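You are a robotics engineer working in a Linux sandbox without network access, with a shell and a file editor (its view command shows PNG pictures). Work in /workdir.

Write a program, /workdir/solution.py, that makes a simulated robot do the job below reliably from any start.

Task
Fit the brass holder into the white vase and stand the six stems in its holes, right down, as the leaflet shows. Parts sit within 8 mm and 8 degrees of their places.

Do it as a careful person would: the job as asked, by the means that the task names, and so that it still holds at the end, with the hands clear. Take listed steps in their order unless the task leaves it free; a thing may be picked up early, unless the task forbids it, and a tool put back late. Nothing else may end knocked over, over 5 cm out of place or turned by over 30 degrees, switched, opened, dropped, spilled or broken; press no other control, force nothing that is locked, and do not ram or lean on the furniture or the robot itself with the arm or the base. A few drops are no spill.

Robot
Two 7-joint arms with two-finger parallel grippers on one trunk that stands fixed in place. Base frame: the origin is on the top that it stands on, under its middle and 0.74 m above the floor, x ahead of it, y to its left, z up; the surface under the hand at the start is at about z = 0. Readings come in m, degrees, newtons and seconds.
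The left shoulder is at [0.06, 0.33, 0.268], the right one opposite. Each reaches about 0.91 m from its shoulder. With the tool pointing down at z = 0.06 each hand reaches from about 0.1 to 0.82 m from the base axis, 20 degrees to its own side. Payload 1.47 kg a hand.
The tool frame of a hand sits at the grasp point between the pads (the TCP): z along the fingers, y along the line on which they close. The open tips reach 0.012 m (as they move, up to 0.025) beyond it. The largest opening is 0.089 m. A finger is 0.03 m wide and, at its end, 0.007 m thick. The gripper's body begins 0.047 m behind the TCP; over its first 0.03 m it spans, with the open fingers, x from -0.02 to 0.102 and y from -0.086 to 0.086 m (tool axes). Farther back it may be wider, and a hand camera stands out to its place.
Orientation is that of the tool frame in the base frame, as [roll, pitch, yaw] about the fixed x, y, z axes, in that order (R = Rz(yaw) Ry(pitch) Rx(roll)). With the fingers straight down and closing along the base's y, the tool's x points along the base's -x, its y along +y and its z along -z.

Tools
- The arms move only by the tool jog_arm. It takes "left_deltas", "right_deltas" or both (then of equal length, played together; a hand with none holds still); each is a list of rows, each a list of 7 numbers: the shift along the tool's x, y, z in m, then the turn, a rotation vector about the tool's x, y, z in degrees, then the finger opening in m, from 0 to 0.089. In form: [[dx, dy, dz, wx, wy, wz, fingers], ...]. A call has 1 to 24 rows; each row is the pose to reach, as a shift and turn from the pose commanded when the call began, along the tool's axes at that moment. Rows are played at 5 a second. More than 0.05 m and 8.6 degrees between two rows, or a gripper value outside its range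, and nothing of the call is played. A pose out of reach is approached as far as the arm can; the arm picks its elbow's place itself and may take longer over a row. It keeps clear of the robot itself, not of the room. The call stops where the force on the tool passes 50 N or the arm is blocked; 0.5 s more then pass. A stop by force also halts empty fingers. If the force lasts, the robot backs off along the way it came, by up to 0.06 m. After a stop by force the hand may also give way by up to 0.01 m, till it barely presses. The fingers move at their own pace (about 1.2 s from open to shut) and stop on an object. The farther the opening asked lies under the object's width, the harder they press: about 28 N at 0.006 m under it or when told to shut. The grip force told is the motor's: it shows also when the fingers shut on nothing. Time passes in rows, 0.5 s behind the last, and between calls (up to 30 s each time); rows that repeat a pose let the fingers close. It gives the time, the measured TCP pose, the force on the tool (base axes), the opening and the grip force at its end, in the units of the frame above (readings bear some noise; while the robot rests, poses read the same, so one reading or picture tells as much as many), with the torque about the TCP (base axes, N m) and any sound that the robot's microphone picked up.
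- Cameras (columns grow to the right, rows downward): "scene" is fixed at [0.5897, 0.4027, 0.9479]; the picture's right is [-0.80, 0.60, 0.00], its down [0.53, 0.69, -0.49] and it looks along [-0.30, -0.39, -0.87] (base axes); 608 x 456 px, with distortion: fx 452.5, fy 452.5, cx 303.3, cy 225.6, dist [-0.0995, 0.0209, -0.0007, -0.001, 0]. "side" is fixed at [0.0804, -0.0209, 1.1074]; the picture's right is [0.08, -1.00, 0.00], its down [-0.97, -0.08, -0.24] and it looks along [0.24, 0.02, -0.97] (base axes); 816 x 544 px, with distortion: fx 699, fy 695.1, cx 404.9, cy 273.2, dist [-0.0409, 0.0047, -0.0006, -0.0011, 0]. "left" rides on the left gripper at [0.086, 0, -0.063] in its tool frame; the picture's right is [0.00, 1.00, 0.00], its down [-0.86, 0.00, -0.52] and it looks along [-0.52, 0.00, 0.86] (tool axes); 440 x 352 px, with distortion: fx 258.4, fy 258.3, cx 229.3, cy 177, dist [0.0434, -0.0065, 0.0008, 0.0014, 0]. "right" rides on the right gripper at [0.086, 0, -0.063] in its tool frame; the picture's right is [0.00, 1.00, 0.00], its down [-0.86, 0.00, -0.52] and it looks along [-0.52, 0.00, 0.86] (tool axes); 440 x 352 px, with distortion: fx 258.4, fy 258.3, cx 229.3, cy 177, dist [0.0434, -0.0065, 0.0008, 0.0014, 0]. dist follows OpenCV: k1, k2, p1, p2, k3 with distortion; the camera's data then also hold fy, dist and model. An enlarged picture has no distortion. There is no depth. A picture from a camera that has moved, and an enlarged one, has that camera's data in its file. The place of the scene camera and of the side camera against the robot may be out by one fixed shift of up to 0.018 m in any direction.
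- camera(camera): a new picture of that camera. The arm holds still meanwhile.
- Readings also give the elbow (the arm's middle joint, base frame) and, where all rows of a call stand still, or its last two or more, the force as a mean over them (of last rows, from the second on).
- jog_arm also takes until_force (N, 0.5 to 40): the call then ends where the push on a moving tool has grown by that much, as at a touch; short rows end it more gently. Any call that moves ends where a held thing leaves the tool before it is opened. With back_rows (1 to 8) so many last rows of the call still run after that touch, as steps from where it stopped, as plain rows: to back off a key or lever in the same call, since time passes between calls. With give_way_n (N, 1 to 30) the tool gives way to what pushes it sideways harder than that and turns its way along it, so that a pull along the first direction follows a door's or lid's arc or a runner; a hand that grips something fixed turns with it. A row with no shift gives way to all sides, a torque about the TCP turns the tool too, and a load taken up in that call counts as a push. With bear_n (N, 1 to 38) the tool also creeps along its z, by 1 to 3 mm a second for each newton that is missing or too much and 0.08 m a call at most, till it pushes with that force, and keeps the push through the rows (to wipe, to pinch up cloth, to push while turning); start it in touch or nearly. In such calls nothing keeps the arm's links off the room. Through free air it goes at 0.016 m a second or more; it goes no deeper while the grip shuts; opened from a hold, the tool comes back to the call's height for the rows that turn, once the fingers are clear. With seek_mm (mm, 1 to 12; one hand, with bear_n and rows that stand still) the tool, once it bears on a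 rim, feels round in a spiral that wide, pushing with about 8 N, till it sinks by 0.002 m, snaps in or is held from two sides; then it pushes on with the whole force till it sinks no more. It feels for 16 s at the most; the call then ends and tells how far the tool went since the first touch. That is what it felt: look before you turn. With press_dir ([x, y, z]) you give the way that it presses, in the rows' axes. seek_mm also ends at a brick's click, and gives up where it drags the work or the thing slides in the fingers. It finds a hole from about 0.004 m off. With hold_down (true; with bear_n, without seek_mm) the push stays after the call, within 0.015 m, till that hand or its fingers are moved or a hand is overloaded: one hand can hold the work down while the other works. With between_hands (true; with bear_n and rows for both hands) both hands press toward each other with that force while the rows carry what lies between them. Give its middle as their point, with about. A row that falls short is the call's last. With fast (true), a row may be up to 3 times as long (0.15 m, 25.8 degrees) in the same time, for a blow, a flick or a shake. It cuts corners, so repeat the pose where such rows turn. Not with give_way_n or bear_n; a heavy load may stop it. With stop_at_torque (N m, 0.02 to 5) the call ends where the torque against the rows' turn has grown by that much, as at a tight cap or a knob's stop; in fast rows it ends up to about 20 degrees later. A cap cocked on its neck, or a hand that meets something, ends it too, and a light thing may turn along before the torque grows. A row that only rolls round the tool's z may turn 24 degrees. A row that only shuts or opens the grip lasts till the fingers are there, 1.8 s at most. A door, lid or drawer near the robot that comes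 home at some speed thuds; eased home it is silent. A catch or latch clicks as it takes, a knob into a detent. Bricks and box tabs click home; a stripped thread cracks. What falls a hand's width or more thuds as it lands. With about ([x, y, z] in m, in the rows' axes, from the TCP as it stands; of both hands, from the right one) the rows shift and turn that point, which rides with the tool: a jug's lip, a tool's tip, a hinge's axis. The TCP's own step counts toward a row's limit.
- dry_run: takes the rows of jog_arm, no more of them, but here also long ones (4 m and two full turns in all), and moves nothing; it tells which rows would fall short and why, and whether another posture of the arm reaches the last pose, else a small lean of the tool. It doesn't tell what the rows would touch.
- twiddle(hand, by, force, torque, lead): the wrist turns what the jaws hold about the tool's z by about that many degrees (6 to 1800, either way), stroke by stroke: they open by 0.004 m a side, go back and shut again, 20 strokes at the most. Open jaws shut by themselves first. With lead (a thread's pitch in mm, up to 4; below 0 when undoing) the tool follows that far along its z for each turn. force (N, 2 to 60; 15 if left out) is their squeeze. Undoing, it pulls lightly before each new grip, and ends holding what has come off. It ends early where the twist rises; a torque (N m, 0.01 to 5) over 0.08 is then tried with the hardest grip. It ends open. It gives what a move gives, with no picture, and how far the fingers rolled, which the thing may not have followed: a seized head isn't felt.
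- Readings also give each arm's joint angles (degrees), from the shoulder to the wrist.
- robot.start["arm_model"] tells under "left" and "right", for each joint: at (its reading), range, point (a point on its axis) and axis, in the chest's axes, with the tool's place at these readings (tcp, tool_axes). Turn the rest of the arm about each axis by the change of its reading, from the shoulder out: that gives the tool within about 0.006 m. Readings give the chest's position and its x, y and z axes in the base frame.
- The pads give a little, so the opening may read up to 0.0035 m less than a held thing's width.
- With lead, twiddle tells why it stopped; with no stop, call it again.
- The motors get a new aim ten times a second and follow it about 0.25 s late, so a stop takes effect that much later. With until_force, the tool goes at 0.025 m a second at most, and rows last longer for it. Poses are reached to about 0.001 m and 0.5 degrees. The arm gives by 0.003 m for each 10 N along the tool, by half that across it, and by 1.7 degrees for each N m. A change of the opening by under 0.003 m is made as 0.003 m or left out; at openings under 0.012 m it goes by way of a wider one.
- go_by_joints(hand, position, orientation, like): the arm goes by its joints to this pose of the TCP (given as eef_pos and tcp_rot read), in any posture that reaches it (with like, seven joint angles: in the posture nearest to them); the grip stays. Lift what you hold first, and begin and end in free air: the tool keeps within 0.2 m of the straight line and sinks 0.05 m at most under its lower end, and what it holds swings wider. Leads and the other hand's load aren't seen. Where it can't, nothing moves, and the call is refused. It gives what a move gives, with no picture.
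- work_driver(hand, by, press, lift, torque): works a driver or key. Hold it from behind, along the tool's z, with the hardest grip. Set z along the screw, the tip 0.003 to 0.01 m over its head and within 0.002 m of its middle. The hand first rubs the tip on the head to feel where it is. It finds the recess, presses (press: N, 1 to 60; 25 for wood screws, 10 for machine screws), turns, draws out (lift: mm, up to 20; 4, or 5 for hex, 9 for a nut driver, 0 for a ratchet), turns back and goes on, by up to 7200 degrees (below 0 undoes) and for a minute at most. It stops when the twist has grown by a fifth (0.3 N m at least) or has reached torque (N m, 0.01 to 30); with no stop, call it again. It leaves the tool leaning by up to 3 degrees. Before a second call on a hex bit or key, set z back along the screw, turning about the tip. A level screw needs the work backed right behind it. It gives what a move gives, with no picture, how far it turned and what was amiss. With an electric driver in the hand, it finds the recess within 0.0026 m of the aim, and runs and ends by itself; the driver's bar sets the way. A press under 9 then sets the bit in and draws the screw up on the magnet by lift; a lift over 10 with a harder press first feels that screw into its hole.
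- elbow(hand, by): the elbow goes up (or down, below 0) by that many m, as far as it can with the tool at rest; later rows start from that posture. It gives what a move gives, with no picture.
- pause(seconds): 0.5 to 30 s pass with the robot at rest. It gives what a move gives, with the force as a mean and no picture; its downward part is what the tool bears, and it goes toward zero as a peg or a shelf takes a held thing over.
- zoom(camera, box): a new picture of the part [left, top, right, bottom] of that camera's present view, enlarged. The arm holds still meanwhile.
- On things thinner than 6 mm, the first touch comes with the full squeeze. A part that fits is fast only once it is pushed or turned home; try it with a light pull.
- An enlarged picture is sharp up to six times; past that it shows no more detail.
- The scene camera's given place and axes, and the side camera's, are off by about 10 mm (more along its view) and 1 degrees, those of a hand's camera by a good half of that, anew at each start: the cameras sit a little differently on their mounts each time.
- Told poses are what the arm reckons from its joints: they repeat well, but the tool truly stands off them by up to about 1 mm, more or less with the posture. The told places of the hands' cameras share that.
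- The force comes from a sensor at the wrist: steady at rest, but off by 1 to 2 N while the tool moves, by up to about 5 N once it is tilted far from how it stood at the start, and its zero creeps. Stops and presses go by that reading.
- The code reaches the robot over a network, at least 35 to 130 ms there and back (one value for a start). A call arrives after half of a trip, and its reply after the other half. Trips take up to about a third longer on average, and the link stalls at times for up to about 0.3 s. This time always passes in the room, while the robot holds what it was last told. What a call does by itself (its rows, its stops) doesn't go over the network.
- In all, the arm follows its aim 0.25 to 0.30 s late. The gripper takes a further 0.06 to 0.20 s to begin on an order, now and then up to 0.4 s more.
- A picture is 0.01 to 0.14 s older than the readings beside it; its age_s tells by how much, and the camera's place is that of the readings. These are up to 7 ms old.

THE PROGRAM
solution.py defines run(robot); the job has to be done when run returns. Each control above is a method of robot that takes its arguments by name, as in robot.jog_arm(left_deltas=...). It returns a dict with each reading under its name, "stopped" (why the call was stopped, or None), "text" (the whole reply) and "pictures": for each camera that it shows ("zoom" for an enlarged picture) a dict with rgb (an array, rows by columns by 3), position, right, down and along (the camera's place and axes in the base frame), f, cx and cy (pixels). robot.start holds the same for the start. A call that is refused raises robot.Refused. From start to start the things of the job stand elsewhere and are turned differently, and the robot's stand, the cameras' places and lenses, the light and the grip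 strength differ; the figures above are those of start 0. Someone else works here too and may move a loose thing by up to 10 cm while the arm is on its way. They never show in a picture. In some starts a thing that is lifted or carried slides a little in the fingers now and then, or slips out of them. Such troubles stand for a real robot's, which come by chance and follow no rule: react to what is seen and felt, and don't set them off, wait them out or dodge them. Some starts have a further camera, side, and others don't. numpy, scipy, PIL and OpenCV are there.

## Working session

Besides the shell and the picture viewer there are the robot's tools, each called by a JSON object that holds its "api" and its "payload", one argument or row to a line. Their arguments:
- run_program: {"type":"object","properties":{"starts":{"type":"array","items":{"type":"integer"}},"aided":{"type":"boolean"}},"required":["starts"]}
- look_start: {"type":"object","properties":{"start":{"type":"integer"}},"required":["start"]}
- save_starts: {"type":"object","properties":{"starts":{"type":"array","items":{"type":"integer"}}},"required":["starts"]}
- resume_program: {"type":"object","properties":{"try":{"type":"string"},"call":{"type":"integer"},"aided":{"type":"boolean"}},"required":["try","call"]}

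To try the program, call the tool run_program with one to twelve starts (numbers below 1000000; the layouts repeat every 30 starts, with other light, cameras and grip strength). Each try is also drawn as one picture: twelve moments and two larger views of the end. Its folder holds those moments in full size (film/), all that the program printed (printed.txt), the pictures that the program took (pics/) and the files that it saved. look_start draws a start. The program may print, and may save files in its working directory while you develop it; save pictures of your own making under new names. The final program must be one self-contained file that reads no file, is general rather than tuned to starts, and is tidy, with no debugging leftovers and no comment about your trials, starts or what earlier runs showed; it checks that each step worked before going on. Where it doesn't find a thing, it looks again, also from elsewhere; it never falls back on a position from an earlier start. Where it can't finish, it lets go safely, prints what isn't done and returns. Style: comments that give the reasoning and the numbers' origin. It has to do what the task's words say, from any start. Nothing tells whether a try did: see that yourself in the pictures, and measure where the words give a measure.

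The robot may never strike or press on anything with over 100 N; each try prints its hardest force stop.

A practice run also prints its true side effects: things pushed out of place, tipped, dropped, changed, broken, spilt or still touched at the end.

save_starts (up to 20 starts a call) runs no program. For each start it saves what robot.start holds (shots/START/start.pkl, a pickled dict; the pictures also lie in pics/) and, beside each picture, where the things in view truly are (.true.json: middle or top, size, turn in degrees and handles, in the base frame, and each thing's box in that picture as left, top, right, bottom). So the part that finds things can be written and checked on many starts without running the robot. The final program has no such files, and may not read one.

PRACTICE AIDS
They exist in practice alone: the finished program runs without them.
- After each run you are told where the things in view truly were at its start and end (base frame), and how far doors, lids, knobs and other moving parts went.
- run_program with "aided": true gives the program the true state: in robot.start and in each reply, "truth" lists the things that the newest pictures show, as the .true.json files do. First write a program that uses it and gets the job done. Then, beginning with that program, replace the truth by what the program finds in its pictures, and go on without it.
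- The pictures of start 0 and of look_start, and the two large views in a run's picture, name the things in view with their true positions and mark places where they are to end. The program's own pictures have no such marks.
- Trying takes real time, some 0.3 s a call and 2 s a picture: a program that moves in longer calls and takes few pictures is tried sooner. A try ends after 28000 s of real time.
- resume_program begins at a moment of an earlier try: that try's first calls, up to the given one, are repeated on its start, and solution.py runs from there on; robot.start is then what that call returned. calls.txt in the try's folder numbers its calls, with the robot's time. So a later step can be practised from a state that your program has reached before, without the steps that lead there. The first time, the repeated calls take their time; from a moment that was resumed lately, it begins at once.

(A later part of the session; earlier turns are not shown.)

```bash
cd /workdir && cat src/b_motion.py
```

```text
# ------------------------------------------------------------------ motion

# The gripper's body and its camera as balls in the tool frame, from the data sheet and side views of it.
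BODY = np.array([(0, 0.026, -0.074, 0.034), (0, -0.026, -0.074, 0.034), (0, 0.016, -0.115, 0.04),
                 (0, -0.016, -0.115, 0.04), (0, 0, -0.16, 0.05), (-0.038, 0, -0.103, 0.027),
                 (0.09, 0, -0.077, 0.025), (0.058, 0, -0.105, 0.018)])
NOTHING = np.zeros((0, 4))
# Joint angles (alike for both arms): the hand down in front of the shoulder, and turned aside to wait.
READY = np.radians([20, -20, 0, 115, 0, 80, -160])
ASIDE = np.radians([-45, -25, 0, 120, 0, 85, -120])


def finger_balls(opening):
    """Pads (0.03 m wide, 0.007 m thick) and links in the tool frame."""
    half = opening / 2
    one = [(x, half + 0.005, z, 0.009) for x in (-0.008, 0.008) for z in (0.015, -0.004)]
    one += [(0, half + 0.011, -0.025, 0.016), (0, 0.038 + 0.75 * half, -0.045, 0.016)]
    return np.r_[one, np.array(one) * (1, -1, 1, 1)]


def gaps(a, b):
    """The least gap between two sets of balls, for each posture."""
    p, q = a[..., :3], b[..., :3]
    square = (p * p).sum(-1)[..., :, None] + (q * q).sum(-1)[..., None, :] - 2 * p @ np.swapaxes(q, -1, -2)
    return (np.sqrt(np.abs(square)) - a[..., :, None, 3] - b[..., None, :, 3]).min((-1, -2))


class Chain:
    """One arm's joints (radians), for many postures at once."""

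    def __init__(self, start, side):
        model = start["arm_model"][side]
        chest = pose(start["chest position"], np.array(start["chest axes"]).T)
        self.at = np.radians(model["at"])
        self.low, self.high = np.radians(model["range"]).T
        self.points = apply(chest, model["point"])
        self.axes = unit(np.array(model["axis"]) @ chest[:3, :3].T)
        self.cross = np.cross(np.eye(3), self.axes[:, None, :])
        self.tool = chest @ pose(model["tcp"], Rotation.from_matrix(np.array(model["tool_axes"]).T).as_matrix())

    def forward(self, q):
        """Tool poses, and a point and the direction of every joint's axis."""
        q = np.atleast_2d(q)
        T = np.tile(np.eye(4), (len(q), 1, 1))
        points, axes = [], []
        for point, axis, K, a in zip(self.points, self.axes, self.cross, (q - self.at).T):
            points.append(T[:, :3, :3] @ point + T[:, :3, 3])
            axes.append(T[:, :3, :3] @ axis)
            step = np.tile(np.eye(4), (len(q), 1, 1))
            step[:, :3, :3] += np.sin(a)[:, None, None] * K + (1 - np.cos(a))[:, None, None] * (K @ K)
            step[:, :3, 3] = point - step[:, :3, :3] @ point
            T = T @ step
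        return T @ self.tool, np.stack(points, 1), np.stack(axes, 1)

    def toward(self, q, goals, damping=1e-6):
        """The least joint motion toward a pose each (as the robot jogs), the errors and the Jacobians.

        A radian of the tool's turn counts as 0.3 m, about the length from the wrist to the fingertips."""
        T, points, axes = self.forward(q)
        J = np.concatenate([np.cross(axes, T[:, None, :3, 3] - points), 0.3 * axes], 2).transpose(0, 2, 1)
        twist = Rotation.from_matrix(goals[..., :3, :3] @ T[:, :3, :3].transpose(0, 2, 1)).as_rotvec()
        error = np.c_[goals[..., :3, 3] - T[:, :3, 3], 0.3 * twist]
        Jt = J.transpose(0, 2, 1)
        return (Jt @ np.linalg.solve(J @ Jt + damping * np.eye(6), error[..., None]))[..., 0], error, J

    def solve(self, q, goals):
        """Leads each seed to its pose, 0.12 rad clear of the joints' ends; tells also which of them got there."""
        for i in range(36):
            q = np.clip(q, self.low + 0.12, self.high - 0.12)
            step, error, _ = self.toward(q, goals, 1e-3 if i < 28 else 1e-5)
            q = q + step / np.maximum(1, np.abs(step).max(1, keepdims=True) / 0.5)
        return q, np.linalg.norm(error, axis=1) < 3e-4

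    def links(self, q):
        """Tool poses, and balls that hold the upper arm (3), the forearm (5) and the wrist (3), sized from pictures."""
        T, points, axes = self.forward(q)
        wrist, z = points[:, 4], T[:, :3, 2]
        back = axes[:, 4] * np.sign(np.sum(axes[:, 4] * (points[:, 3] - wrist), 1, keepdims=True))
        centres = ([points[:, 1], (points[:, 1] + points[:, 2]) / 2, points[:, 3]]
                   + [wrist + back * d for d in (0.29, 0.22, 0.155, 0.10, 0.05)]
                   + [wrist, T[:, :3, 3] - 0.255 * z, T[:, :3, 3] - 0.205 * z])
        radii = [0.115, 0.105, 0.115, 0.09, 0.07, 0.07, 0.08, 0.085, 0.09, 0.06, 0.052]
        return T, np.concatenate([np.stack(centres, 1), np.broadcast_to(radii, (len(T), 11))[..., None]], 2)


class Room:
    """What the arms keep off: the table, the leaflet, and named things as boxes or as balls."""

    def __init__(self):
        self.leaflet = None
        self.boxes, self.light = {}, []
        # The robot's own camera mast and the arms' columns, as the fixed cameras show them.
        self.things = {"stand": np.r_[beads((0, 0, 0.1), (-0.14, 0, 0.8), 0.04, 12),
                                      beads((0.05, 0, 0.07), (-0.05, 0, 0.07), 0.06, 3),
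                                      beads((0.06, 0.33, 0.04), (0.06, 0.33, 0.16), 0.075, 3),
                                      beads((0.06, -0.33, 0.04), (0.06, -0.33, 0.16), 0.075, 3)]}

    def gap(self, balls, floor, skip=()):
        gap = np.minimum((balls[..., 2] - balls[..., 3]).min(-1) - floor,
                         gaps(balls, np.concatenate([b for name, b in self.things.items() if name not in skip])))
        for name, (T, size) in self.boxes.items():
            if name not in skip:
                out = np.abs(apply(inverse(T), balls[..., :3])) - np.array(size) / 2
                gap = np.minimum(gap, (np.linalg.norm(np.maximum(out, 0), axis=-1) - balls[..., 3]).min(-1))
        if self.leaflet is not None:
            x, _, z = np.moveaxis(apply(inverse(self.leaflet), balls[..., :3]), -1, 0)
            # From its front edge the leaflet leans back by 30 degrees, 0.265 m high; a wall stands behind it.
            sheet = np.maximum(-0.866 * x + 0.5 * z, z - 0.265)
            gap = np.minimum(gap, (np.minimum(sheet, 0.2 - x) - balls[..., 3]).min(-1))
        return gap


class Arm:
    def __init__(self, robot, side, room):
        self.robot, self.side, self.room = robot, side, room
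        self.chain = Chain(robot.start, side)
        self.rng = np.random.default_rng(0)
        self.other = None
        self.grip, self.load, self.width = OPEN, NOTHING, 0.0
        self.read(robot.start)
        self.aim = self.tool

    def read(self, reply):
        get = lambda name: np.array(reply[f"{self.side}_{name}"], float)
        self.tool = pose(get("eef_pos"), Rotation.from_euler("xyz", get("tcp_rot"), degrees=True).as_matrix())
        self.joints = np.radians(get("joint angles"))
        self.opening = float(get("opening"))
        # Fingers that were told to shut close up as soon as nothing is between them.
        if len(self.load) and self.opening < self.width - 0.002:
            self.load, self.aim = NOTHING, self.tool
            raise Trouble(f"what the {self.side} hand held has slipped out")

    def tips(self):
        """The fingers and what they hold, as balls in the tool frame."""
        return np.r_[finger_balls(self.grip), self.load]

    def balls(self, q=None):
        T, links = self.chain.links(self.joints if q is None else q)
        return np.r_[links[0], carried(T[0], np.r_[BODY, self.tips()])]

    def gap(self, q, close=None, tips=None, other=None):
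        """The least gap to the room and the robot for each posture.

        On their way all parts stay over the stems' rests (0.055 m). At their work the fingers may be next to
        the table and to the things named in `close`, and where nothing else goes they may brush a light thing."""
        T, links = self.chain.links(q)
        body, tips = carried(T, BODY), carried(T, self.tips() if tips is None else tips)
        hand = np.concatenate([body, tips], 1)
        room = self.room.gap(hand, 0.055) if close is None else np.minimum.reduce([
            self.room.gap(body, 0.015), self.room.gap(tips, -1, (*close, *self.room.light)),
            np.maximum(0.004, self.room.gap(tips, -1, close))])
        # The robot wants a margin between its arms; the generous balls of one arm may overlap a little.
        return np.minimum.reduce([room, self.room.gap(links[:, 2:], 0.055),
                                  gaps(np.concatenate([links, hand], 1), self.other.balls(other)) - 0.01,
                                  gaps(hand, links[:, :7]) + 0.02, gaps(links[:, 7:], links[:, :2]) + 0.02])

    def postures(self, ways, seeds=40, near=None, **setting):
        """Postures from which the arm can jog through a way (a list of poses): (cost, way, posture), best first."""
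        chain, near = self.chain, self.joints if near is None else near
        way = np.repeat(np.arange(len(ways)), seeds)
        q = np.where(np.arange(len(way))[:, None] % 2, near, READY) + self.rng.normal(0, 1, (len(way), 7)) * (
            np.arange(len(way))[:, None] % seeds // 2 * (2.4 / seeds))
        q, reached = chain.solve(q, np.array(ways)[way, 0])
        first = q = q[reached]
        way = way[reached]
        worst = np.full((len(q), 3), 9.0)
        for k in range(len(ways[0])):
            legs = [(w[max(k - 1, 0)], w[k]) for w in ways]
            steps = 1 + int(max(max(distance(a, b) / 0.03, angle_between(a, b) / 8) for a, b in legs))
            for i in range(steps):
                if not len(q):
                    return []
                goals = np.array([between(a, b, (i + 1) / steps) for a, b in legs])[way]
                for _ in range(2):
                    step, _, J = chain.toward(q, goals)
                    q = q + np.clip(step, -0.5, 0.5)
                # The slack to a joint's end, the ease of motion (it is nil in a singular posture) and the gap.
                worst = np.minimum(worst, np.c_[np.minimum(q - chain.low, chain.high - q).min(1),
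                                                np.linalg.svd(J, compute_uv=False)[:, -1], self.gap(q, **setting)])
                good = (worst > (0.08, 0.025, 0.003)).all(1)
                first, q, way, worst = first[good], q[good], way[good], worst[good]
        if not len(q):
            return []
        # Cheap is little motion (of the big joints above all), reserve in the three measures, and a high elbow.
        cost = (np.linalg.norm((first - near) * [1, 1, 0.8, 0.8, 0.5, 0.5, 0.3], axis=1) + 0.6 * np.abs(first[:, 2])
                + np.maximum(0, (0.35, 0.08, 0.04) - worst) @ (8, 60, 80)
                + 15 * np.maximum(0, 0.35 - chain.forward(first)[1][:, 3, 2]))
        return [(cost[i], way[i], first[i]) for i in np.argsort(cost)]

    def route(self, goal, margin, direct):
        """The postures of a free path in joint space, or None: two random trees grow from its ends till they meet."""
        ends = np.array([self.joints, goal])
        room = self.gap(ends)

        def reach(a, b):
            """The free postures from a toward b, and if they get there. Next to an end, as much gap as it has will do."""
            q = np.linspace(a, b, 2 + int(np.abs(b - a).max() / 0.05))[1:]
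            wanted = np.minimum(margin, (room + 0.04 * np.abs(q[:, None] - ends).max(2)).min(1) - 0.004)
            free = np.cumprod(self.gap(q) >= wanted).sum()
            return q[:free], free == len(q)

        def nearest(tree, q):
            return min(tree, key=lambda branch: np.linalg.norm(branch[-1] - q))

        if direct and reach(*ends)[1]:
            return [goal]
        trees = [[ends[0]]], [[ends[1]]]
        for i in range(600):
            own, other = trees[i % 2], trees[1 - i % 2]
            aim = self.rng.dirichlet((0.5, 0.5, 0.5)) @ [own[self.rng.integers(len(own))][-1], ends[1 - i % 2], READY]
            aim = np.clip(aim + self.rng.normal(0, 0.2 + i / 1000, 7), self.chain.low + 0.15, self.chain.high - 0.15)
            branch = nearest(own, aim)
            free, _ = reach(branch[-1], aim)
            if len(free) < 3:
                continue
            own.append(branch + [free[2 * len(free) // 3]])
            facing = nearest(other, own[-1][-1])
            free, met = reach(facing[-1], own[-1][-1])
            if met:
                path = facing + own[-1][::-1] if i % 2 else own[-1] + facing[::-1]
                kept = [0]
                while kept[-1] < len(path) - 1:
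                    last = len(path) - (1 if direct or kept[-1] else 2)
                    kept.append(next(k for k in range(last, 0, -1) if k == kept[-1] + 1 or reach(path[kept[-1]], path[k])[1]))
                return [path[k] for k in kept[1:]]
            if len(free) >= 3:
                other.append(facing + [free[2 * len(free) // 3]])
        return None

    def swing(self, q, goal=None, splits=2):
        """Go to a posture by the joints, in pieces short enough to stay on the planned line; tells if it got there."""
        middle = (self.joints + q) / 2
        T, _, _ = self.chain.forward(np.linspace(self.joints, q, 21))
        line = np.linspace(T[0, :3, 3], T[-1, :3, 3], 21)
        # The robot allows the tool 0.2 m off the straight line and 0.05 m under its lower end; about half is used.
        if (np.abs(q - self.joints).max() > 2.0 or np.linalg.norm(T[:, :3, 3] - line, axis=1).max() > 0.1
                or T[:, 2, 3].min() < min(line[0, 2], line[-1, 2]) - 0.03):
            return self.swing(middle, None, splits) and self.swing(q, goal, splits)
        end = T[-1] if goal is None else goal
        try:
            reply = self.robot.go_by_joints(
                hand=self.side, position=end[:3, 3].tolist(), like=np.degrees(q).tolist(),
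                orientation=Rotation.from_matrix(end[:3, :3]).as_euler("xyz", degrees=True).tolist())
        except self.robot.Refused:
            log(self.side, "REFUSED", np.degrees(self.joints).round(), np.degrees(q).round())  # DEV
            return splits > 0 and self.swing(middle, None, splits - 1) and self.swing(q, goal, splits - 1)
        self.read(reply)
        log(self.side, "swing t", reply["t"], np.degrees(q).round(), "dq", np.degrees(self.joints - q).round(), reply["stopped"])  # DEV
        arrived = distance(self.tool, end) < 0.004 and angle_between(self.tool, end) < 2
        self.aim = end if arrived else self.tool
        return arrived and np.abs(self.joints - q).max() < 0.5

    def follow(self, q, goal=None):
        """Go to a posture on a free path, and on another where the robot turns one down; tells if it got there.

        The path keeps 0.035 m off things, or 0.015 m where it is tight."""
        for attempt in range(3):
            path = self.route(q, 0.035, attempt == 0) or self.route(q, 0.015, attempt == 0)
            if path is None:
                return False
            if all(self.swing(via) for via in path[:-1]) and self.swing(q, goal):
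                return True
        return False

    def travel(self, ways, extra=0, **setting):
        """Go to the start of the best of several ways; tells which that was. `extra` adds to each way's cost."""
        extra = np.zeros(len(ways)) + extra
        # An awkward way is taken only after a wider search.
        for seeds, bearable in ((40, 7), (240, np.inf)):
            found = [f for f in self.postures(ways, seeds, **setting) if f[0] + extra[f[1]] < bearable]
            for _ in range(4):
                if not found:
                    break
                cost, way, q = min(found, key=lambda f: f[0] + extra[f[1]])
                log(self.side, "travel choice", way, "cost", round(cost, 2), "of", len(found))  # DEV
                if self.follow(q, ways[way][0]):
                    return way
                extra[way] += 3
                found = [f for f in found if np.abs(f[2] - q).max() > 0.4]
        raise Trouble(f"the {self.side} arm has no free way")

    def parked(self):
        return np.abs(self.joints - ASIDE)[:6].max() < 0.2

    def park(self):
        """Stand with the hand up and turned away, out of the other arm's way."""
        if not self.parked() and not self.follow(np.r_[ASIDE[:6], np.clip(self.joints[6], -3.5, 2.0)]):
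            raise Trouble(f"the {self.side} arm has no free way back")

    def jog(self, goal=None, grip=None, step=0.03, rest=0, **options):
        """Move the tool along a straight line; tells why the move was stopped, or None."""
        goal = self.aim if goal is None else goal
        self.grip = self.grip if grip is None else grip
        # A call takes 24 rows, each of at most 0.05 m and 8.6 degrees.
        count = 1 + int(max(distance(self.aim, goal) / step, angle_between(self.aim, goal) / 7))
        way = [between(self.aim, goal, (i + 1) / count) for i in range(count)] + [goal] * rest
        for i in range(0, len(way), 24):
            steps = [inverse(self.aim) @ T for T in way[i:i + 24]]
            rows = [[*S[:3, 3].tolist(), *Rotation.from_matrix(S[:3, :3]).as_rotvec(degrees=True).tolist(), self.grip]
                    for S in steps]
            reply = self.robot.jog_arm(**{f"{self.side}_deltas": rows}, **options)
            self.read(reply)
            self.aim = way[i:i + 24][-1]
            # The arm gives by 0.003 m for each 10 N and by 1.7 degrees for each N m; this is well over that.
            short = distance(self.tool, self.aim) > 0.008 or angle_between(self.tool, self.aim) > 3
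            log(self.side, "jog t", reply["t"], self.tool[:3, 3].round(4), "err", ((self.tool[:3, 3] - goal[:3, 3]) * 1000).round(1), "f", reply[self.side + "_contact_force"], "m", reply[self.side + "_moment"], "op", self.opening, reply["stopped"])  # DEV
            if reply["stopped"] or short:
                self.aim = self.tool
                return reply["stopped"] or ("it fell short" if short else None)
        return None
```

```bash
cd /workdir && cat src/c_vision.py src/d_search.py
```

```text
# ------------------------------------------------------------------ vision

# A hand camera in its tool frame (x right, y down, z along its view), as the data sheet has it.
MOUNT = frame((0.086, 0, -0.063), (-0.517, 0, 0.856), (0, 1, 0))


class View:
    """A picture, the pose of its camera, and convex bodies (sets of points) that hide parts of it."""

    def __init__(self, picture, camera, hiding=()):
        self.rgb = np.asarray(picture["rgb"], np.float32)
        self.size = np.array(self.rgb.shape[1::-1])
        self.camera, self.eye = camera, camera[:3, 3]
        self.f = np.array([picture["f"], picture.get("fy", picture["f"])])
        self.centre = np.array([picture["cx"], picture["cy"]])
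        self.dist = picture.get("dist", np.zeros(5))
        self.clear = np.pad(np.ones(self.size[::-1] - 4, np.uint8), 2)
        for points in hiding:
            cv2.fillConvexPoly(self.clear, cv2.convexHull(self.project(points).astype(np.int32)), 0)

    def project(self, points):
        local = apply(inverse(self.camera), points)
        x, y = np.moveaxis(np.clip(local[..., :2] / np.maximum(local[..., 2:], 1e-6), -1.5, 1.5), -1, 0)
        (k1, k2, p1, p2, k3), r2 = self.dist, x * x + y * y
        radial = 1 + r2 * (k1 + r2 * (k2 + r2 * k3))
        return self.centre + self.f * np.stack([x * radial + 2 * p1 * x * y + p2 * (r2 + 2 * x * x),
                                                y * radial + 2 * p2 * x * y + p1 * (r2 + 2 * y * y)], -1)

    def shows(self, points):
        pixels = np.clip(self.project(points), 0, self.size - 1).astype(int)
        return self.clear[pixels[..., 1], pixels[..., 0]] > 0

    def colours(self, points):
        pixels = self.project(points).astype(np.float32)
        flat = pixels.reshape(-1, pixels.shape[-2], 2)
        return cv2.remap(self.rgb, flat, None, cv2.INTER_LINEAR, borderMode=cv2.BORDER_REPLICATE).reshape(
            pixels.shape[:-1] + (3,))

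    def log_colours(self, points):
        """Differences between these do not change with the light's strength."""
        return np.log(self.colours(points) + 8)

    def tints(self, points, share):
        """Log colours less a share of their brightness, which shadows and shading change."""
        colours = self.log_colours(points)
        return colours - share * colours.mean(-1, keepdims=True)

    def pixel(self, point):
        """The size of a pixel at that place."""
        return apply(inverse(self.camera), point)[..., 2] / self.f[0]


def edge(a, b, sign=0, pitch=0.003):
    """Samples of a straight edge: middle, half length as a vector, and whether its left is
    brighter (1), darker (-1) or just other (0) than its right."""
    a, b = np.array(a, float), np.array(b, float)
    count = max(2, round(np.linalg.norm(b - a) / pitch))
    half = (b - a) / count / 2
    return np.c_[np.linspace(a + half, b - half, count), np.tile(half, (count, 1)), np.full(count, sign)]


def contrasts(view, T, edges, offsets):
    """How the colour changes across each edge sample at these offsets, and how a motion of T shifts the sample."""
    edges = edges[view.shows(apply(T, edges[:, :3]))]
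    if not len(edges):
        return np.zeros((0, len(offsets))), np.zeros((0, 6))
    point, half, sign = edges[:, :3], edges[:, 3:6], edges[:, 6:]
    across = unit(np.cross(half, point - apply(inverse(T), view.eye)))
    grid = (point[:, None, None] + across[:, None, None] * offsets[:, None]
            + half[:, None, None] * np.linspace(-0.8, 0.8, 5)[:, None, None])
    blur = max(0.8, 0.8 * np.median(view.pixel(apply(T, point))) / (offsets[1] - offsets[0]))
    step = 2.5 * blur * ndimage.gaussian_filter1d(view.colours(apply(T, grid)).mean(1), blur, axis=1, order=1, mode="nearest")
    height = np.where(sign, np.maximum(0, sign * step.sum(2) / np.sqrt(3)), np.linalg.norm(step, axis=2))
    return height, np.c_[across, np.cross(point, across)]


def fit(views, outline, T, spread, reach=0.012, noise=0.0005):
    """The pose near T at which a thing's outline lies on the pictures' edges, and the share of it that does.

    `outline` gives the edge samples for a camera's place in the thing's frame; `spread` is the uncertainty
    of T along and about its own axes, `noise` that of a sample. Many guesses slide to the nearest edges, and
    the best one is refined on a finer scale. Shadows and glints hide some of a true outline, so a share over
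    two thirds is taken to mean that the thing is there."""
    spread, moved = np.array(spread, float), np.zeros(6)
    for reach, guesses in ((reach, 200), (0.003, 30), (0.0015, 1)):
        offsets = np.linspace(-reach, reach, 81)
        step, index = reach / 40, np.arange(81)
        height, J = (np.concatenate(part) for part in zip(*[
            contrasts(view, T, outline(apply(inverse(T), view.eye)), offsets) for view in views]))
        if len(J) < 12:
            return T, 0.0
        before, after = np.roll(height, 1, 1), np.roll(height, -1, 1)
        # Steps under 7 grey levels are the picture's grain.
        peak = (height >= before) & (height > after) & (height > 7) & (index % 80 > 0)
        exact = offsets + step * (after - before) / np.maximum(2 * (2 * height - before - after), 1e-6)
        strength = np.where(peak, height / (height + 20), 0).astype(np.float32)
        rows = np.arange(len(J))
        x = np.random.default_rng(0).normal(0, 1, (guesses, 6)) * np.minimum(spread, reach / 2 / np.abs(J).max(0).clip(1e-3))
        x[0] = 0
        for width in (6, 3, 1.5) if guesses > 1 else (10, 6):
            pull = strength[:, None, :] * np.exp(-0.5 * ((index - index[:, None]) / width) ** 2).astype(np.float32)
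            best, weight = pull.argmax(2), pull.max(2)
            for _ in range(4):
                at = np.clip(np.rint(x @ J.T / step).astype(int) + 40, 0, 80)
                w = weight[rows, at] / (noise if guesses == 1 else 0.0005) ** 2
                target = np.where(w > 0, exact[rows, best[rows, at]], 0)
                x = np.linalg.solve((J.T * w[:, None]) @ J + np.diag(spread ** -2.0),
                                    ((w * target) @ J - moved / spread ** 2)[..., None])[..., 0]
        k = np.argmax(weight[rows, at].sum(1) - 0.5 * (((moved + x) / spread) ** 2).sum(1))
        T, moved = nudged(T, x[k]), moved + x[k]
    return T, float(np.mean((np.abs(target[k] - J @ x[k]) < 0.0005) & (weight[rows, at[k]] > 0.05)))


def corners(x, y, z):
    return np.array(list(itertools.product(x, y, z)))


def finger_bodies(opening):
    """What the fingers and their links hide, in the tool frame; the tips reach out as they close."""
    half, tip = opening / 2, 0.013 + 0.013 * np.sqrt(1 - min(opening / OPEN, 1))
    pad = np.r_[corners((-0.016, 0.016), (half - 0.001, half + 0.008), (tip,)),
                corners((-0.016, 0.016), (half - 0.001, half + 0.012), (tip - 0.04,))]
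    link = np.r_[corners((-0.012, 0.014), (half, half + 0.02), (tip - 0.04,)),
                 corners((-0.012, 0.014), (half, half + 0.04), (tip - 0.075,))]
    return [part * (1, side, 1) for part in (pad, link) for side in (1, -1)]


def finger_outline(_eye):
    """The silhouette of the fully open fingers in the tool frame: the pad's end and far side, the finger's back and tip."""
    lines = np.array([[(0.011, 0.0445, 0.0117), (-0.011, 0.0445, 0.0117)],
                      [(-0.0146, 0.0445, 0.007), (-0.0146, 0.0444, -0.022)],
                      [(0.0157, 0.0514, -0.004), (0.0157, 0.0514, 0.010)],
                      [(0.0081, 0.0581, -0.024), (0.0081, 0.058, -0.011)],
                      [(0.0157, 0.0505, 0.0106), (0.0157, 0.047, 0.0106)]])
    return np.concatenate([edge(a, b, -1, 0.0012) for a, b in np.r_[lines, lines[:, ::-1] * (1, -1, 1)]])


# The holder is a plate on a plug; its frame is at the middle of its top. Its holes, from close pictures:
# the place along the plate, the outward tilt in degrees, and the depth along the bore as felt with a stem.
PLATE = np.array([0.166, 0.052, 0.014])
PLUG = np.array([0.148, 0.037, 0.032])
HOLES = [(-0.065, -32.5, 0.045), (-0.039, -19.5, 0.0417), (-0.013, -6.5, 0.0392),
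         (0.013, 6.5, 0.0392), (0.039, 19.5, 0.0417), (0.065, 32.5, 0.045)]
RIMS = np.array([[0.0132, 0.0046, 0.0045], [0.0398, 0.005, 0.0046], [0.0661, 0.0052, 0.0048]])


def holder_outline(eye):
    """The plate's edges and the holes' rims that show from there."""
    middle, half = np.array([0, 0, -PLATE[2] / 2]), PLATE / 2
    edges = []
    for i, j, k in ((0, 1, 2), (1, 2, 0), (2, 0, 1)):
        for signs in itertools.product((-1, 1), repeat=2):
            centre = middle.copy()
            centre[[j, k]] += signs * half[[j, k]]
            # How wide the two faces at this edge look; the edges of a face seen as a mere line blur together.
            facing = signs * unit(eye - centre)[[j, k]] * PLATE[[k, j]]
            if facing.max() > 0.001 and not ((facing > 0.0001) & (facing < 0.001)).any():
                along = np.eye(3)[i] * (half[i] - 0.001)
                edges.append(edge(centre - along, centre + along, pitch=0.004 if i == 0 else 0.002))
    if unit(eye)[2] > 0.2:
        angles = np.arange(12) * np.pi / 6
        ring = np.c_[np.cos(angles), np.sin(angles), np.zeros(12)]
        for x, a, b in np.r_[RIMS, RIMS * (-1, 1, 1)]:
            edges.append(np.c_[ring * (a, b, 0) + (x, 0, 0), np.cross(UP, ring) * (a, b, 0) * 0.12, np.zeros(12)])
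    return np.concatenate(edges)


def tipped_outline(eye):
    """The holder on its side, y axis up: the plate less the edge that the plug hides, and the plug's upper face."""
    plate = holder_outline(eye)
    x, y, top, bottom = PLUG[0] / 2, PLUG[1] / 2, -PLATE[2] - 0.005, -PLATE[2] - PLUG[2]
    plug = [(x, y, top), (x, y, bottom), (-x, y, bottom), (-x, y, top)]
    return np.concatenate([plate[(plate[:, 1] > -y) | (plate[:, 2] > -PLATE[2] / 2)]]
                          + [edge(a, b) for a, b in zip(plug, plug[1:])])


# The vase's frame is at the middle of its rim. Of the rim: its outer and inner rounding, and its width.
VASE = np.array([0.168, 0.056, 0.085])
RIM = np.array([0.0051, 0.0037, 0.0089])


def vase_outline(eye):
    """The rim is rounded, so only its silhouettes are sharp: the outer edge of a far wall, the inner of a near one."""
    edges = []
    for i, sign in itertools.product((0, 1), (1, -1)):
        out = sign * np.eye(3)[i]
        along = np.cross(UP, out)
        for side, radius, wall in ((1, RIM[0], VASE[i] / 2), (-1, RIM[1], VASE[i] / 2 - RIM[2])):
            if side * (eye @ out - wall) < 0:
                centre = (wall - side * radius) * out - radius * UP
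                touch = centre + side * radius * unit(np.cross(along, eye - centre))
                half = side * along * (VASE[1 - i] / 2 - 0.013)
                edges.append(edge(touch - half, touch + half, 1, 0.004 if i else 0.0015))
    return np.concatenate(edges)


# A stem's frame is at its foot, z toward its head. By kind: its length, and how far the middle of its head is from the foot.
STEMS = {"long": (0.269, 0.229), "flower": (0.205, 0.193), "short": (0.204, 0.164)}
# A stalk's radius, and the height at which it lies on its rests.
STALK = 0.0022
RESTS = 0.036


def stalk_near(views, T, length, reach):
    """The frame near T whose z axis lies on a stalk for that length, and the stalk's least contrast in the pictures.

    Each picture gives the straight band of a stalk's width that differs most from both its sides.
    A stalk's contrast is over 0.1, that of bare brass or board about 0.01."""
    share, offsets = np.linspace(0, 1, 40)[:, None], np.linspace(-reach, reach, 61)
    ends = np.array([(a, b) for a in range(61) for b in range(61) if abs(offsets[a] - offsets[b]) < 0.1 * length])
    lines = np.rint(ends[:, 0] + share * (ends[:, 1] - ends[:, 0])).astype(int)
    bands = offsets[:, None] + STALK * np.linspace(-1.5, 1.5, 16)
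    points, rows, shifts, least = share * length * UP, [], [], 1.0
    for view in views:
        across = unit(np.cross(UP, apply(inverse(T), view.eye)))
        grid = apply(T, points[:, None, None] + bands[..., None] * across)
        left, middle, right = (part.mean(2) for part in np.split(view.tints(grid, 0.8), (3, 13), 2))
        contrast = np.sqrt(np.maximum(((middle - left) * (middle - right)).sum(-1), 0)) * view.shows(grid).all(-1)
        contrast = np.take_along_axis(contrast, lines, 1)
        best = np.sqrt(contrast).sum(0).argmax()
        least = min(least, np.median(contrast[:, best]))
        rows.append(np.c_[np.tile(across, (40, 1)), np.cross(points, across)])
        shifts.append(offsets[lines[:, best]])
    STATS[:] = least,  # DEV
    return nudged(T, np.linalg.lstsq(np.concatenate(rows), np.concatenate(shifts), rcond=1e-4)[0]), least


def foot_in(views, T, reach, beyond=0.003):
    """T moved along its z axis to where the stalk that lies on it ends, or None if no end shows within reach.

    The search goes on `beyond` that, so that a rest under the stalk does not pass for its end."""
    along = np.arange(-reach - beyond, reach + 0.03, 0.00025)
    line = apply(T, np.outer(along, UP))
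    stalk = []
    for view in views:
        across = 0.004 * unit(np.cross(T[:3, 2], T[:3, 3] - view.eye))
        left, middle, right = view.tints(np.array([line - across, line, line + across]), 0.5)
        # On the stalk the colour stands out from both sides and is like that farther up.
        apart = np.linalg.norm([middle - left, middle - right], axis=2).min(0)
        odd = np.linalg.norm(middle - np.median(middle[along > reach], 0), axis=1)
        stalk.append(apart / (apart + 0.8 * odd + 0.02) * view.shows(line))
    # In doubt, as along a shadow's edge, the end is taken to be where it is expected.
    k = np.cumsum((np.mean(stalk, 0) - 0.5 + 0.1 * np.sign(along))[::-1])[::-1].argmax()
    STATS[:] = along[k], np.mean(stalk, 0)[k:].mean()  # DEV
    return T @ pose(along[k] * UP) if abs(along[k]) < reach and views[-1].shows(line[k - 8]) else None

# ------------------------------------------------------------------ search

# The grid of the views from above: about a pixel of a hand's camera at 0.4 m, and half a stalk's width.
PITCH = 0.002


def top_view(view, z):
    """The picture as seen from above on the level z: the places, their log colours, and which of them show."""
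    x, y = np.meshgrid(np.arange(0, 0.7, PITCH), np.arange(-0.85, 0.7, PITCH), indexing="ij")
    places = np.stack([x, y, np.full_like(x, z)], -1)
    shown = view.shows(places)
    left, top, width, height = cv2.boundingRect(shown.astype(np.uint8))
    part = np.s_[top:top + max(height, 2), left:left + max(width, 2)]
    return places[part], view.log_colours(places[part]), shown[part]


def blurred(image, sigma):
    return cv2.GaussianBlur(image.astype(np.float32), (0, 0), sigma / PITCH)


def peaks(score, least, apart, count):
    """The indices of the highest local maxima."""
    top = np.argwhere((score >= ndimage.maximum_filter(score, 2 * round(apart / PITCH) + 1)) & (score > least))
    return sorted(map(tuple, top), key=lambda at: -score[at])[:count]


def matches(places, feature, plus, minus, least, yaws=range(0, 180, 3), count=3):
    """Level poses at which a feature is high on one set of points and low on another, best first."""
    reach = int(np.linalg.norm(np.r_[plus, minus], axis=1).max() / PITCH) + 2
    scores = []
    for yaw in yaws:
        kernel = np.zeros((2 * reach + 1,) * 2, np.float32)
        for points, weight in ((plus, 1), (minus, -1)):
            i, j, _ = np.rint(points @ turn(UP, yaw).T / PITCH).astype(int).T + reach
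            np.add.at(kernel, (i, j), weight / len(points))
        scores.append(cv2.filter2D(feature.astype(np.float32), -1, kernel, borderType=cv2.BORDER_CONSTANT))
    score, best = np.max(scores, 0), np.argmax(scores, 0)
    return [(pose(places[at], turn(UP, yaws[best[at]])), score[at]) for at in peaks(score, least, 0.01, count)]


def holder_guesses(view, z):
    """Six dark spots in a row, with none between and beside them."""
    places, colours, shown = top_view(view, z)
    grey = colours[..., :2].mean(-1)
    dark = np.clip(blurred(blurred(grey, 0.005) - grey, 0.002) / 0.06, 0, 1) * shown
    holes = np.r_[RIMS, -RIMS] * (1, 0, 0)
    around = np.concatenate([holes + step for step in ((0.013, 0, 0), (-0.013, 0, 0), (0, 0.013, 0), (0, -0.013, 0))])
    return matches(places, dark, holes, around, 0.3)


def tipped_guesses(view):
    """A yellow bar: the side of the plate, 0.057 m up. Lying on plate and plug, the holder's top faces 13 degrees upward."""
    places, colours, shown = top_view(view, 0.057)
    yellow = (colours[..., :2].min(-1) - colours[..., 2]) * shown
    along = np.arange(-0.078, 0.079, PITCH)
    bar, beside = corners(along, (-0.004, 0, 0.004), (0,)), corners(along, (0.011, 0.015), (0,))
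    for T, score in matches(places, yellow, bar, np.r_[beside, corners((-0.089, 0.089), along[35:44], (0,)).repeat(4, 0)],
                            0.1, range(0, 360, 3), 4):
        yield T @ spun((1, 0, 0), 90 - 13) @ pose((0, -PLATE[1] / 2, PLATE[2] / 2)), score


def vase_guesses(view):
    """A ring that is brighter in blue than what lies in and around it."""
    places, colours, shown = top_view(view, VASE[2])
    blue = colours[..., 2]
    bright = np.clip((blurred(blue, 0.002) - blurred(blue, 0.01)) / 0.1, -1, 1) * shown

    def ring(inset):
        x, y, _ = VASE / 2 - inset
        points = np.array([(x, y, 0), (-x, y, 0), (-x, -y, 0), (x, -y, 0)])
        return np.concatenate([edge(a, b)[:, :3] for a, b in zip(points, np.roll(points, 1, 0))])
    return matches(places, bright, ring(RIM[2] / 2), np.r_[ring(0.016), ring(-0.007)], 0.5)


def leaflet_guesses(view):
    """The leaflet's front edge: a long straight step from the table's wood to white paper."""
    places, colours, shown = top_view(view, 0.002)
    step = blurred(np.roll(colours, -3, 0) - np.roll(colours, 3, 0), 0.002)
    white = np.minimum(step[..., 2], step[..., 2] - step[..., 0])
    white = np.clip(white / 0.2, 0, 1) * ndimage.minimum_filter(shown, 9, mode="constant")
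    line = edge((0, -0.16, 0), (0, 0.16, 0))[:, :3]
    return matches(places, white, line, line - (0.015, 0, 0), 0.2, range(-20, 21))


def leafy(colours):
    """Leaves are 0.16 greener (in log colour) than red and than blue; boards and wood under 0.06."""
    return np.clip((colours[..., 1] - colours[..., [0, 2]].max(-1) - 0.06) / 0.05, 0, 1)


def heads_in(view):
    """What may be a flower's ball or a sprig's leaves: the place, the ways its stalk may lead, and the kinds."""
    places, colours, shown = top_view(view, RESTS)
    yellow = colours[..., :2].min(-1) - colours[..., 2]
    # A ball is a spot of 0.024 m that is far yellower than what lies round it.
    ball = (blurred(yellow, 0.005) - blurred(yellow, 0.02)) * shown
    for at in peaks(ball, 0.4, 0.015, 6):
        yield places[at], np.arange(0, 360, 1.5), ("flower",)
    # The leaves fill a patch of 0.08 by 0.03 m along the stalk.
    along, beside = np.arange(-0.04, 0.041, PITCH), np.array([-0.012, -0.008, -0.004, 0.004, 0.008, 0.012])
    around = np.r_[corners(along + 0.06 * np.sign(along), beside, (0,)), corners(along, beside + 0.018 * np.sign(beside), (0,))]
    for T, _ in matches(places, blurred(leafy(colours) * shown, 0.004), corners(along, beside, (0,)), around, 0.06,
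                        range(0, 180, 6), 8):
        yaw = np.degrees(np.arctan2(T[1, 0], T[0, 0]))
        yield T[:3, 3], yaw + np.r_[-15:15.1:1.5, 165:195.1:1.5], ("short", "long")


def ridge(view, points, across):
    """How much the colour at the points differs from that on both sides of them."""
    left, middle, right = (view.log_colours(points + side * across) for side in (-1, 0, 1))
    return np.sqrt(np.maximum(((middle - left) * (middle - right)).sum(-1), 0)) * view.shows(points)


def best_stalk(view, head, yaws, along):
    """Of the lines that lead away from next to the head, the one that looks most like a stalk: a point, its yaw, its ridge."""
    ways = np.array([heading(yaw) for yaw in yaws])[:, None, None]
    across = np.cross(UP, ways)
    starts = head + across * np.arange(-0.004, 0.0041, 0.001)[:, None, None]
    lines = starts + ways * along[:, None]
    strength = np.minimum(ridge(view, lines, 0.005 * across) / 0.3, 1)
    i, j = np.unravel_index(strength.sum(-1).argmax(), strength.shape[:2])
    return starts[i, j, 0], yaws[i], strength[i, j]


def stems_in(view):
    """The stems that lie in a picture from above, as (kind, pose, score)."""
    along = np.arange(0.05, 0.222, 0.003)
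    near, far = along < 0.135, along > 0.18
    for head, yaws, kinds in heads_in(view):
        _, yaw, _ = best_stalk(view, head, yaws, along[near])
        head, yaw, strength = best_stalk(view, head, yaw + np.arange(-4, 4.1, 0.25), along)
        way, score = heading(yaw), strength[near].mean()
        # Whether the stalk goes on past a short sprig's foot tells the sprigs apart: there
        # a long one has over half of its ridge, a short one under a fifth.
        kind = kinds[-1] if strength[far].mean() > 0.35 * score else kinds[0]
        line = lambda first, last: head + np.outer(np.arange(first, last, PITCH), way)
        leaves = [leafy(view.log_colours(line(-0.04, 0.04) + side * np.cross(UP, way))).mean() for side in (-0.008, 0.008)]
        red, green, _ = np.median(view.log_colours(line(0.05, 0.135)), 0)
        STATS[:] = score, strength[far].mean() / max(score, 0.01), min(leaves), green - red, np.percentile(strength[near], 20)  # DEV
        # A flower has a bright green stalk; a sprig has a duller brown one, and leaves on both its sides.
        right = score > 0.7 and green > red - 0.03 if kind == "flower" else score > 0.45 and green < red and min(leaves) > 0.05
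        if right and view.shows(line(-0.01, 0.2) if kind == "flower" else line(-0.04, along[-1])).all():
            yield kind, frame(head + STEMS[kind][1] * way, -way, UP), score
```

```bash
cd /workdir && sed -n 1,330p src/e_job.py
```

```text
# ------------------------------------------------------------------- hands

class Hand(Arm):
    """An arm with its camera, and the pose in the tool frame of what it holds."""

    def __init__(self, robot, side, room):
        super().__init__(robot, side, room)
        self.lens = robot.start["pictures"][side]
        self.mount, self.calibrated = MOUNT, False
        self.held = self.origin = None

    def picture(self, at=None, times=1):
        """The whole picture, or a part about a place, enlarged."""
        if at is None:
            return self.robot.camera(camera=self.side)["pictures"][self.side]
        whole = View(self.lens, self.tool @ self.mount)
        half = whole.size / 2 / times
        middle = np.clip(whole.project(at), half, whole.size - half)
        box = np.rint(np.r_[middle - half, middle + half]).astype(int).tolist()
        return self.robot.zoom(camera=self.side, box=box)["pictures"]["zoom"]

    def view(self, picture):
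        return View(picture, self.tool @ self.mount, [apply(self.tool, body) for body in finger_bodies(self.opening)])

    def look(self, at=None, times=1):
        return self.view(self.picture(at, times))

    def calibrate(self):
        """The camera sits some 0.006 m off its told place; the open fingers in its picture show where it truly is."""
        self.robot.tag = "finger_open"  # DEV
        T, _ = fit([View(self.picture(), MOUNT)], finger_outline, np.eye(4), [0.009] * 3 + [0.008] * 3, 0.02)
        self.mount = inverse(T) @ MOUNT
        views = [View(self.picture(apply(self.tool, (0, y, -0.003)), 3), MOUNT) for y in (-0.045, 0.045)]
        T, support = fit(views, finger_outline, T, [0.002] * 3 + [0.01] * 3, 0.004, 0.0001)
        self.calibrated = support > 0.7
        self.mount = inverse(T) @ MOUNT if self.calibrated else MOUNT
        log("MOUNT", self.side, support, six(T))  # DEV

    def move(self, goal=None, **options):
        """Jog through free air."""
        why = self.jog(goal, **options)
        if why:
            raise Trouble(f"the {self.side} hand was stopped: {why}")

    def rise(self, height):
        self.move(shifted(self.aim, height * UP))

    def take(self, T, balls, width):
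        """Close the fingers on the thing at T; their opening tells if they have it."""
        self.jog(grip=0.0)
        self.grip = self.opening
        if abs(self.opening - width) > 0.002:
            found = self.opening
            self.release(width + 0.015)
            self.rise(0.08)
            raise Trouble(f"the {self.side} fingers closed to {found:.4f} m, not to {width} m")
        self.origin, self.held, self.width, self.grip = T, inverse(self.tool) @ T, self.opening, 0.0
        self.load = carried(self.held, balls)

    def release(self, opening):
        self.load = NOTHING
        self.jog(grip=opening)

    def carry(self, T, **options):
        """Jog what is held to a pose."""
        return self.jog(T @ inverse(self.held), **options)

    def set_down(self, most=0.5):
        """Lower what is held till it touches, and let go of it."""
        if len(self.load):
            self.jog(shifted(self.aim, -min(most, self.aim[2, 3]) * UP), step=0.004, until_force=4)
            self.release(self.width + 0.015)
            self.rise(0.08)

    def put_back(self):
        """Set what is held down where it was taken."""
        if len(self.load):
            over = shifted(self.origin @ inverse(self.held), 0.015 * UP)
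            self.travel([[shifted(over, 0.075 * UP), over]], close=(), tips=finger_balls(self.width))
            self.jog(over, until_force=4)
            self.set_down(0.018)


# ------------------------------------------------------------------- plans

DOWN = np.diag([-1.0, 1.0, -1.0])
# The height of the plate's top when it lies on the vase's rim.
SEATED = VASE[2] + PLATE[2]
HOLDER_BALLS = np.concatenate([beads((-0.068, y, z), (0.068, y, z), 0.02, 6) for y in (-0.011, 0.011) for z in (-0.01, -0.031)])
# A stem is gripped this far from its foot: over the deepest bore and under the lowest leaves.
GRIPPED = 0.088
# The opening for a stalk: 0.007 m to spare on each side, and narrow enough to pass between its neighbours.
AJAR = 0.018
# The holes of each kind, in the leaflet's order.
PAIRS = {"long": (2, 3), "flower": (1, 4), "short": (0, 5)}
# Where the hand may stand round a hole, in degrees from its outer side. Across the row it is clearest
# of the other stems, and its camera sees most of the plate.
SIDES = [90, -90, 105, -105, 75, -75, 60, -60, 45, -45, 30, -30, 15, -15, 0]


def level(T, z):
    return frame((*T[:2, 3], z), UP, T[:3, 0])


def back(tool, by):
    return tool @ pose((0, 0, -by))


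def facing(T, like):
    """Of the two ways round for the holder or the vase, the one nearer to another pose."""
    return min(T, T @ spun(UP, 180), key=lambda way: angle_between(way, like))


def holder_grasps(H):
    """From above, across the plate; the fingertips reach 0.004 m past its underside, which leaves room for a slide."""
    return [H @ pose((0, 0, 0.003), turn(UP, yaw) @ DOWN) for yaw in (0, 180)]


def holder_ways(H):
    """Two places to look from, then down to the grasp."""
    return [[g @ pose((0, side, -0.11)), back(g, 0.11), g] for g in holder_grasps(H) for side in (0.06, -0.06)]


def vase_ways(V):
    """Two places from which the camera sees the vase past the held holder, then down into it."""
    return [[g @ pose((0.015, side, -0.09)), g @ pose((0.015, -side, -0.09)), back(g, 0.05), back(g, 0.005)]
            for g in holder_grasps(level(V, SEATED)) for side in (0.1, -0.1)]


def stem_balls(kind):
    """The stalk, and the ball or the leaves, in the stem's frame."""
    length = STEMS[kind][0]
    if kind == "flower":
        return np.r_[beads(0.003 * UP, (length - 0.03) * UP, 0.004, 14), [(0, 0, length - 0.012, 0.012)]]
    return np.r_[beads(0.003 * UP, (length - 0.09) * UP, 0.004, 11),
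                 beads((length - 0.072) * UP, (length - 0.012) * UP, 0.019, 4)]


def stem_grasp(lean):
    """The tool in a stem's frame. It leans toward the foot, so that the camera sees the foot and clears the vase."""
    c, s = np.cos(np.radians(lean)), np.sin(np.radians(lean))
    return back(frame(GRIPPED * UP, (-c, 0, -s), (s, 0, -c)), 0.012)


def pick_ways(S, grasp):
    """Two places to look from, down to the grasp and up; straight from above is preferred to a little from the side."""
    ways, extra = [], []
    for roll, side in itertools.product((0, 15, -15), (0.035, -0.035)):
        g = S @ spun(UP, roll) @ grasp
        looks = [shifted(g, 0.08 * UP + S[:3, :3] @ (0, y, 0.04)) for y in (side, -side)]
        ways.append(looks + [shifted(g, 0.05 * UP), g, shifted(g, 0.09 * UP)])
        extra.append(0.1 * abs(roll))
    return ways, extra


def hole_pose(H, k, side=90):
    """The frame of a stem whose foot is at a hole's mouth, with its x axis toward that side."""
    x, tilt, _ = HOLES[k]
    return H @ pose((x, 0, 0), turn((0, 1, 0), tilt)) @ spun(UP, side + (180 if x < 0 else 0))


def standing_balls(H, k, kind):
    return carried(back(hole_pose(H, k), HOLES[k][2]), stem_balls(kind))


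def place_ways(H, k, grasp):
    """A place to look from, over the hole, into it, and away; and each side's extra cost."""
    ways = []
    for side in SIDES:
        over, home = (hole_pose(H, k, side) @ pose(z * UP) @ grasp for z in (0.012, -HOLES[k][2]))
        ways.append([over @ pose((0.018, 0, -0.052)), over, home, back(home, 0.06)])
    return ways, [(0.016 * (abs(side) - 90)) ** 2 for side in SIDES]


def cheapest(hand, ways, extra=0, **setting):
    """The cost of the hand's best way, with the other arm out of the way; 99 if it has none."""
    extra = np.zeros(len(ways)) + extra
    return min((cost + extra[way] for cost, way, _ in hand.postures(ways, near=READY, other=ASIDE, **setting)), default=99)


# --------------------------------------------------------------------- job

# Places from which the hands' cameras, looking down, cover the table within reach.
SPOTS = np.array([(0.35, 0.1, 0.42), (0.35, 0.3, 0.42), (0.37, -0.12, 0.42), (0.35, -0.33, 0.42), (0.34, -0.53, 0.42)])


class Stem:
    def __init__(self, kind, T):
        self.kind, self.pose = kind, T

    def head(self):
        return apply(self.pose, STEMS[self.kind][1] * UP)


class Job:
    def __init__(self, robot):
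        self.robot, self.room = robot, Room()
        self.left, self.right = self.hands = [Hand(robot, side, self.room) for side in ("left", "right")]
        self.left.other, self.right.other = self.right, self.left
        self.holder = self.vase = None
        self.seated = False
        self.lying, self.standing = [], {}
        self.attempts = collections.Counter()

    # What is where

    def furnish(self):
        """Tell the arms' planner where things are."""
        room = self.room
        room.things = {"stand": room.things["stand"]}
        room.things.update({stem: carried(stem.pose, stem_balls(stem.kind)) for stem in self.lying})
        room.light = self.lying
        room.things.update({k: standing_balls(self.holder, k, kind) for k, kind in self.standing.items()})
        if self.seated:
            self.vase = level(self.holder, VASE[2])
        elif self.holder is not None:
            room.things["holder"] = carried(self.holder, HOLDER_BALLS)
        if self.vase is not None:
            room.boxes["vase"] = level(self.vase, SEATED / 2), (*VASE[:2], SEATED)

    def on_table(self, point):
        """The leaflet's drawings of the parts are not the parts."""
        return self.room.leaflet is None or apply(inverse(self.room.leaflet), point)[0] < 0.01

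    def find_leaflet(self, views):
        found = [(score, T) for view in views for T, score in leaflet_guesses(view) if score > 0.5]
        if found:
            self.room.leaflet = max(found, key=lambda f: f[0])[1]

    def find_holder(self, views):
        """Its top is at one of three heights: on the table or a board, in the vase, or on the vase's rim."""
        found = []
        for view, z in itertools.product(views, (0.052, SEATED, 0.125)):
            for T, score in holder_guesses(view, z):
                if score > 0.8 and self.on_table(T[:3, 3]):
                    T, support = fit([view], holder_outline, T, [0.004, 0.004, 0.006, 0.06, 0.08, 0.04])
                    found += [(score + support, T)] * (support > 0.65)
        return max(found, key=lambda f: f[0], default=(0, None))[1]

    def find_vase(self, views):
        found = []
        for view in views:
            for T, score in vase_guesses(view):
                if score > 1.1 and self.on_table(T[:3, 3]):
                    T, support = fit([view], vase_outline, T, [0.004, 0.004, 0.001, 0.002, 0.002, 0.04])
                    found += [(score, level(T, VASE[2]))] * (support > 0.8)
        return max(found, key=lambda f: f[0], default=(0, None))[1]

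    def find_stems(self, views):
        """A stem is of the kind that most pictures show; one taken from straight above it places it best."""
        found = [(Stem(kind, T), score, view.eye) for view in views for kind, T, score in stems_in(view)]
        found.sort(key=lambda f: np.linalg.norm((f[0].head() - f[2])[:2]) - f[1])
        seen = [stem for stem, _, _ in found if self.on_table(stem.head())]
        groups, stems = [], []
        while seen:
            groups.append([stem for stem in seen if np.linalg.norm(stem.head() - seen[0].head()) < 0.03])
            seen = [stem for stem in seen if stem not in groups[-1]]
        for group in sorted(groups, key=len, reverse=True):
            stem = max(group, key=lambda stem: sum(other.kind == stem.kind for other in group))
            if ([other.kind for other in stems] + list(self.standing.values())).count(stem.kind) < 2:
                stems.append(stem)
        return stems

    def note_holder(self, H, slack):
        """Its two ends look alike; the holes keep their numbers if the end nearer to the former one is taken."""
        if self.holder is not None:
            H = facing(H, self.holder)
        self.seated = abs(H[2, 3] - SEATED) < slack and H[2, 2] > np.cos(np.radians(5))
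        self.holder = level(H, SEATED) if self.seated else H
        self.furnish()

    def look_down(self, spots):
        """Views straight down from those of the places that a hand gets to."""
        for spot in spots:
            hand = self.left if spot[1] > 0 else self.right
            yaws = np.array([0, 25, -25, 60, -60])
            try:
                self.use(hand, OPEN)
                hand.travel([[frame(spot, -UP, heading(90 + yaw)) @ inverse(MOUNT)] for yaw in yaws], 0.025 * abs(yaws))
            except Trouble:
                continue
            if not hand.calibrated:
                hand.calibrate()
            self.robot.tag = "survey"  # DEV
            yield hand.look()

    def survey(self):
        """Look down on the table from several places, and from more of them while something is missing."""
        views = []
        for shift in ((0, 0, 0), (0.08, 0.09, 0.02), (-0.06, -0.09, 0.04)):
            views += self.look_down(SPOTS + shift)
            self.find_leaflet(views)
            holder, vase = self.find_holder(views), self.find_vase(views)
            if holder is not None:
                # A holder that stands higher than the vase's rim hides the vase.
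                self.vase = vase if vase is not None else level(holder, VASE[2]) if holder[2, 3] > VASE[2] else None
                self.note_holder(holder, 0.01)
                if self.seated:
                    self.inspect()
            self.lying = self.find_stems(views)
            self.furnish()
            log("SURVEY", None if holder is None else six(holder), None if vase is None else six(vase), [(s.kind, six(s.pose)[:3]) for s in self.lying])  # DEV
            if holder is not None and self.vase is not None and len(self.lying) + len(self.standing) == 6:
                break
        if self.holder is None or self.vase is None:
            raise Trouble("the holder or the vase was not found")

    def stands(self, view, k):
        """Whether a stalk rises from the hole; its first 0.02 m show against the plate."""
        _, contrast = stalk_near([view], hole_pose(self.holder, k) @ pose(0.003 * UP), 0.02, 0.004)
        log("STANDS", k, np.round(contrast, 2))  # DEV
        return contrast > 0.08

    def inspect(self):
        """Look at the holder from its side: is it right down in the vase, and in which holes do stalks stand?

        The camera stands 0.2 m beside and above it, clear of the stems; 0.004 m is half of what the task allows."""
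        beside = frame((0.2, 0, 0.19), (-0.2, 0, -0.18), (0, -1, 0)) @ inverse(MOUNT)
        ways = [[level(self.holder, SEATED) @ spun(UP, yaw) @ beside] for yaw in (90, -90, 70, -70, 110, -110)]
        hand = min(self.hands, key=lambda hand: cheapest(hand, ways) + 2 * (not hand.other.parked()))
        hand.other.park()
        hand.travel(ways)
        self.robot.tag = "inspect"  # DEV
        view = hand.look(self.holder[:3, 3], 2)
        H, support = fit([view], holder_outline, self.holder, [0.004, 0.004, 0.004, 0.02, 0.03, 0.03])
        log("INSPECT", hand.side, round(support, 2), six(inverse(self.holder) @ H), six(H))  # DEV
        if support < 0.7:
            raise Trouble("the holder is not where it was")
```

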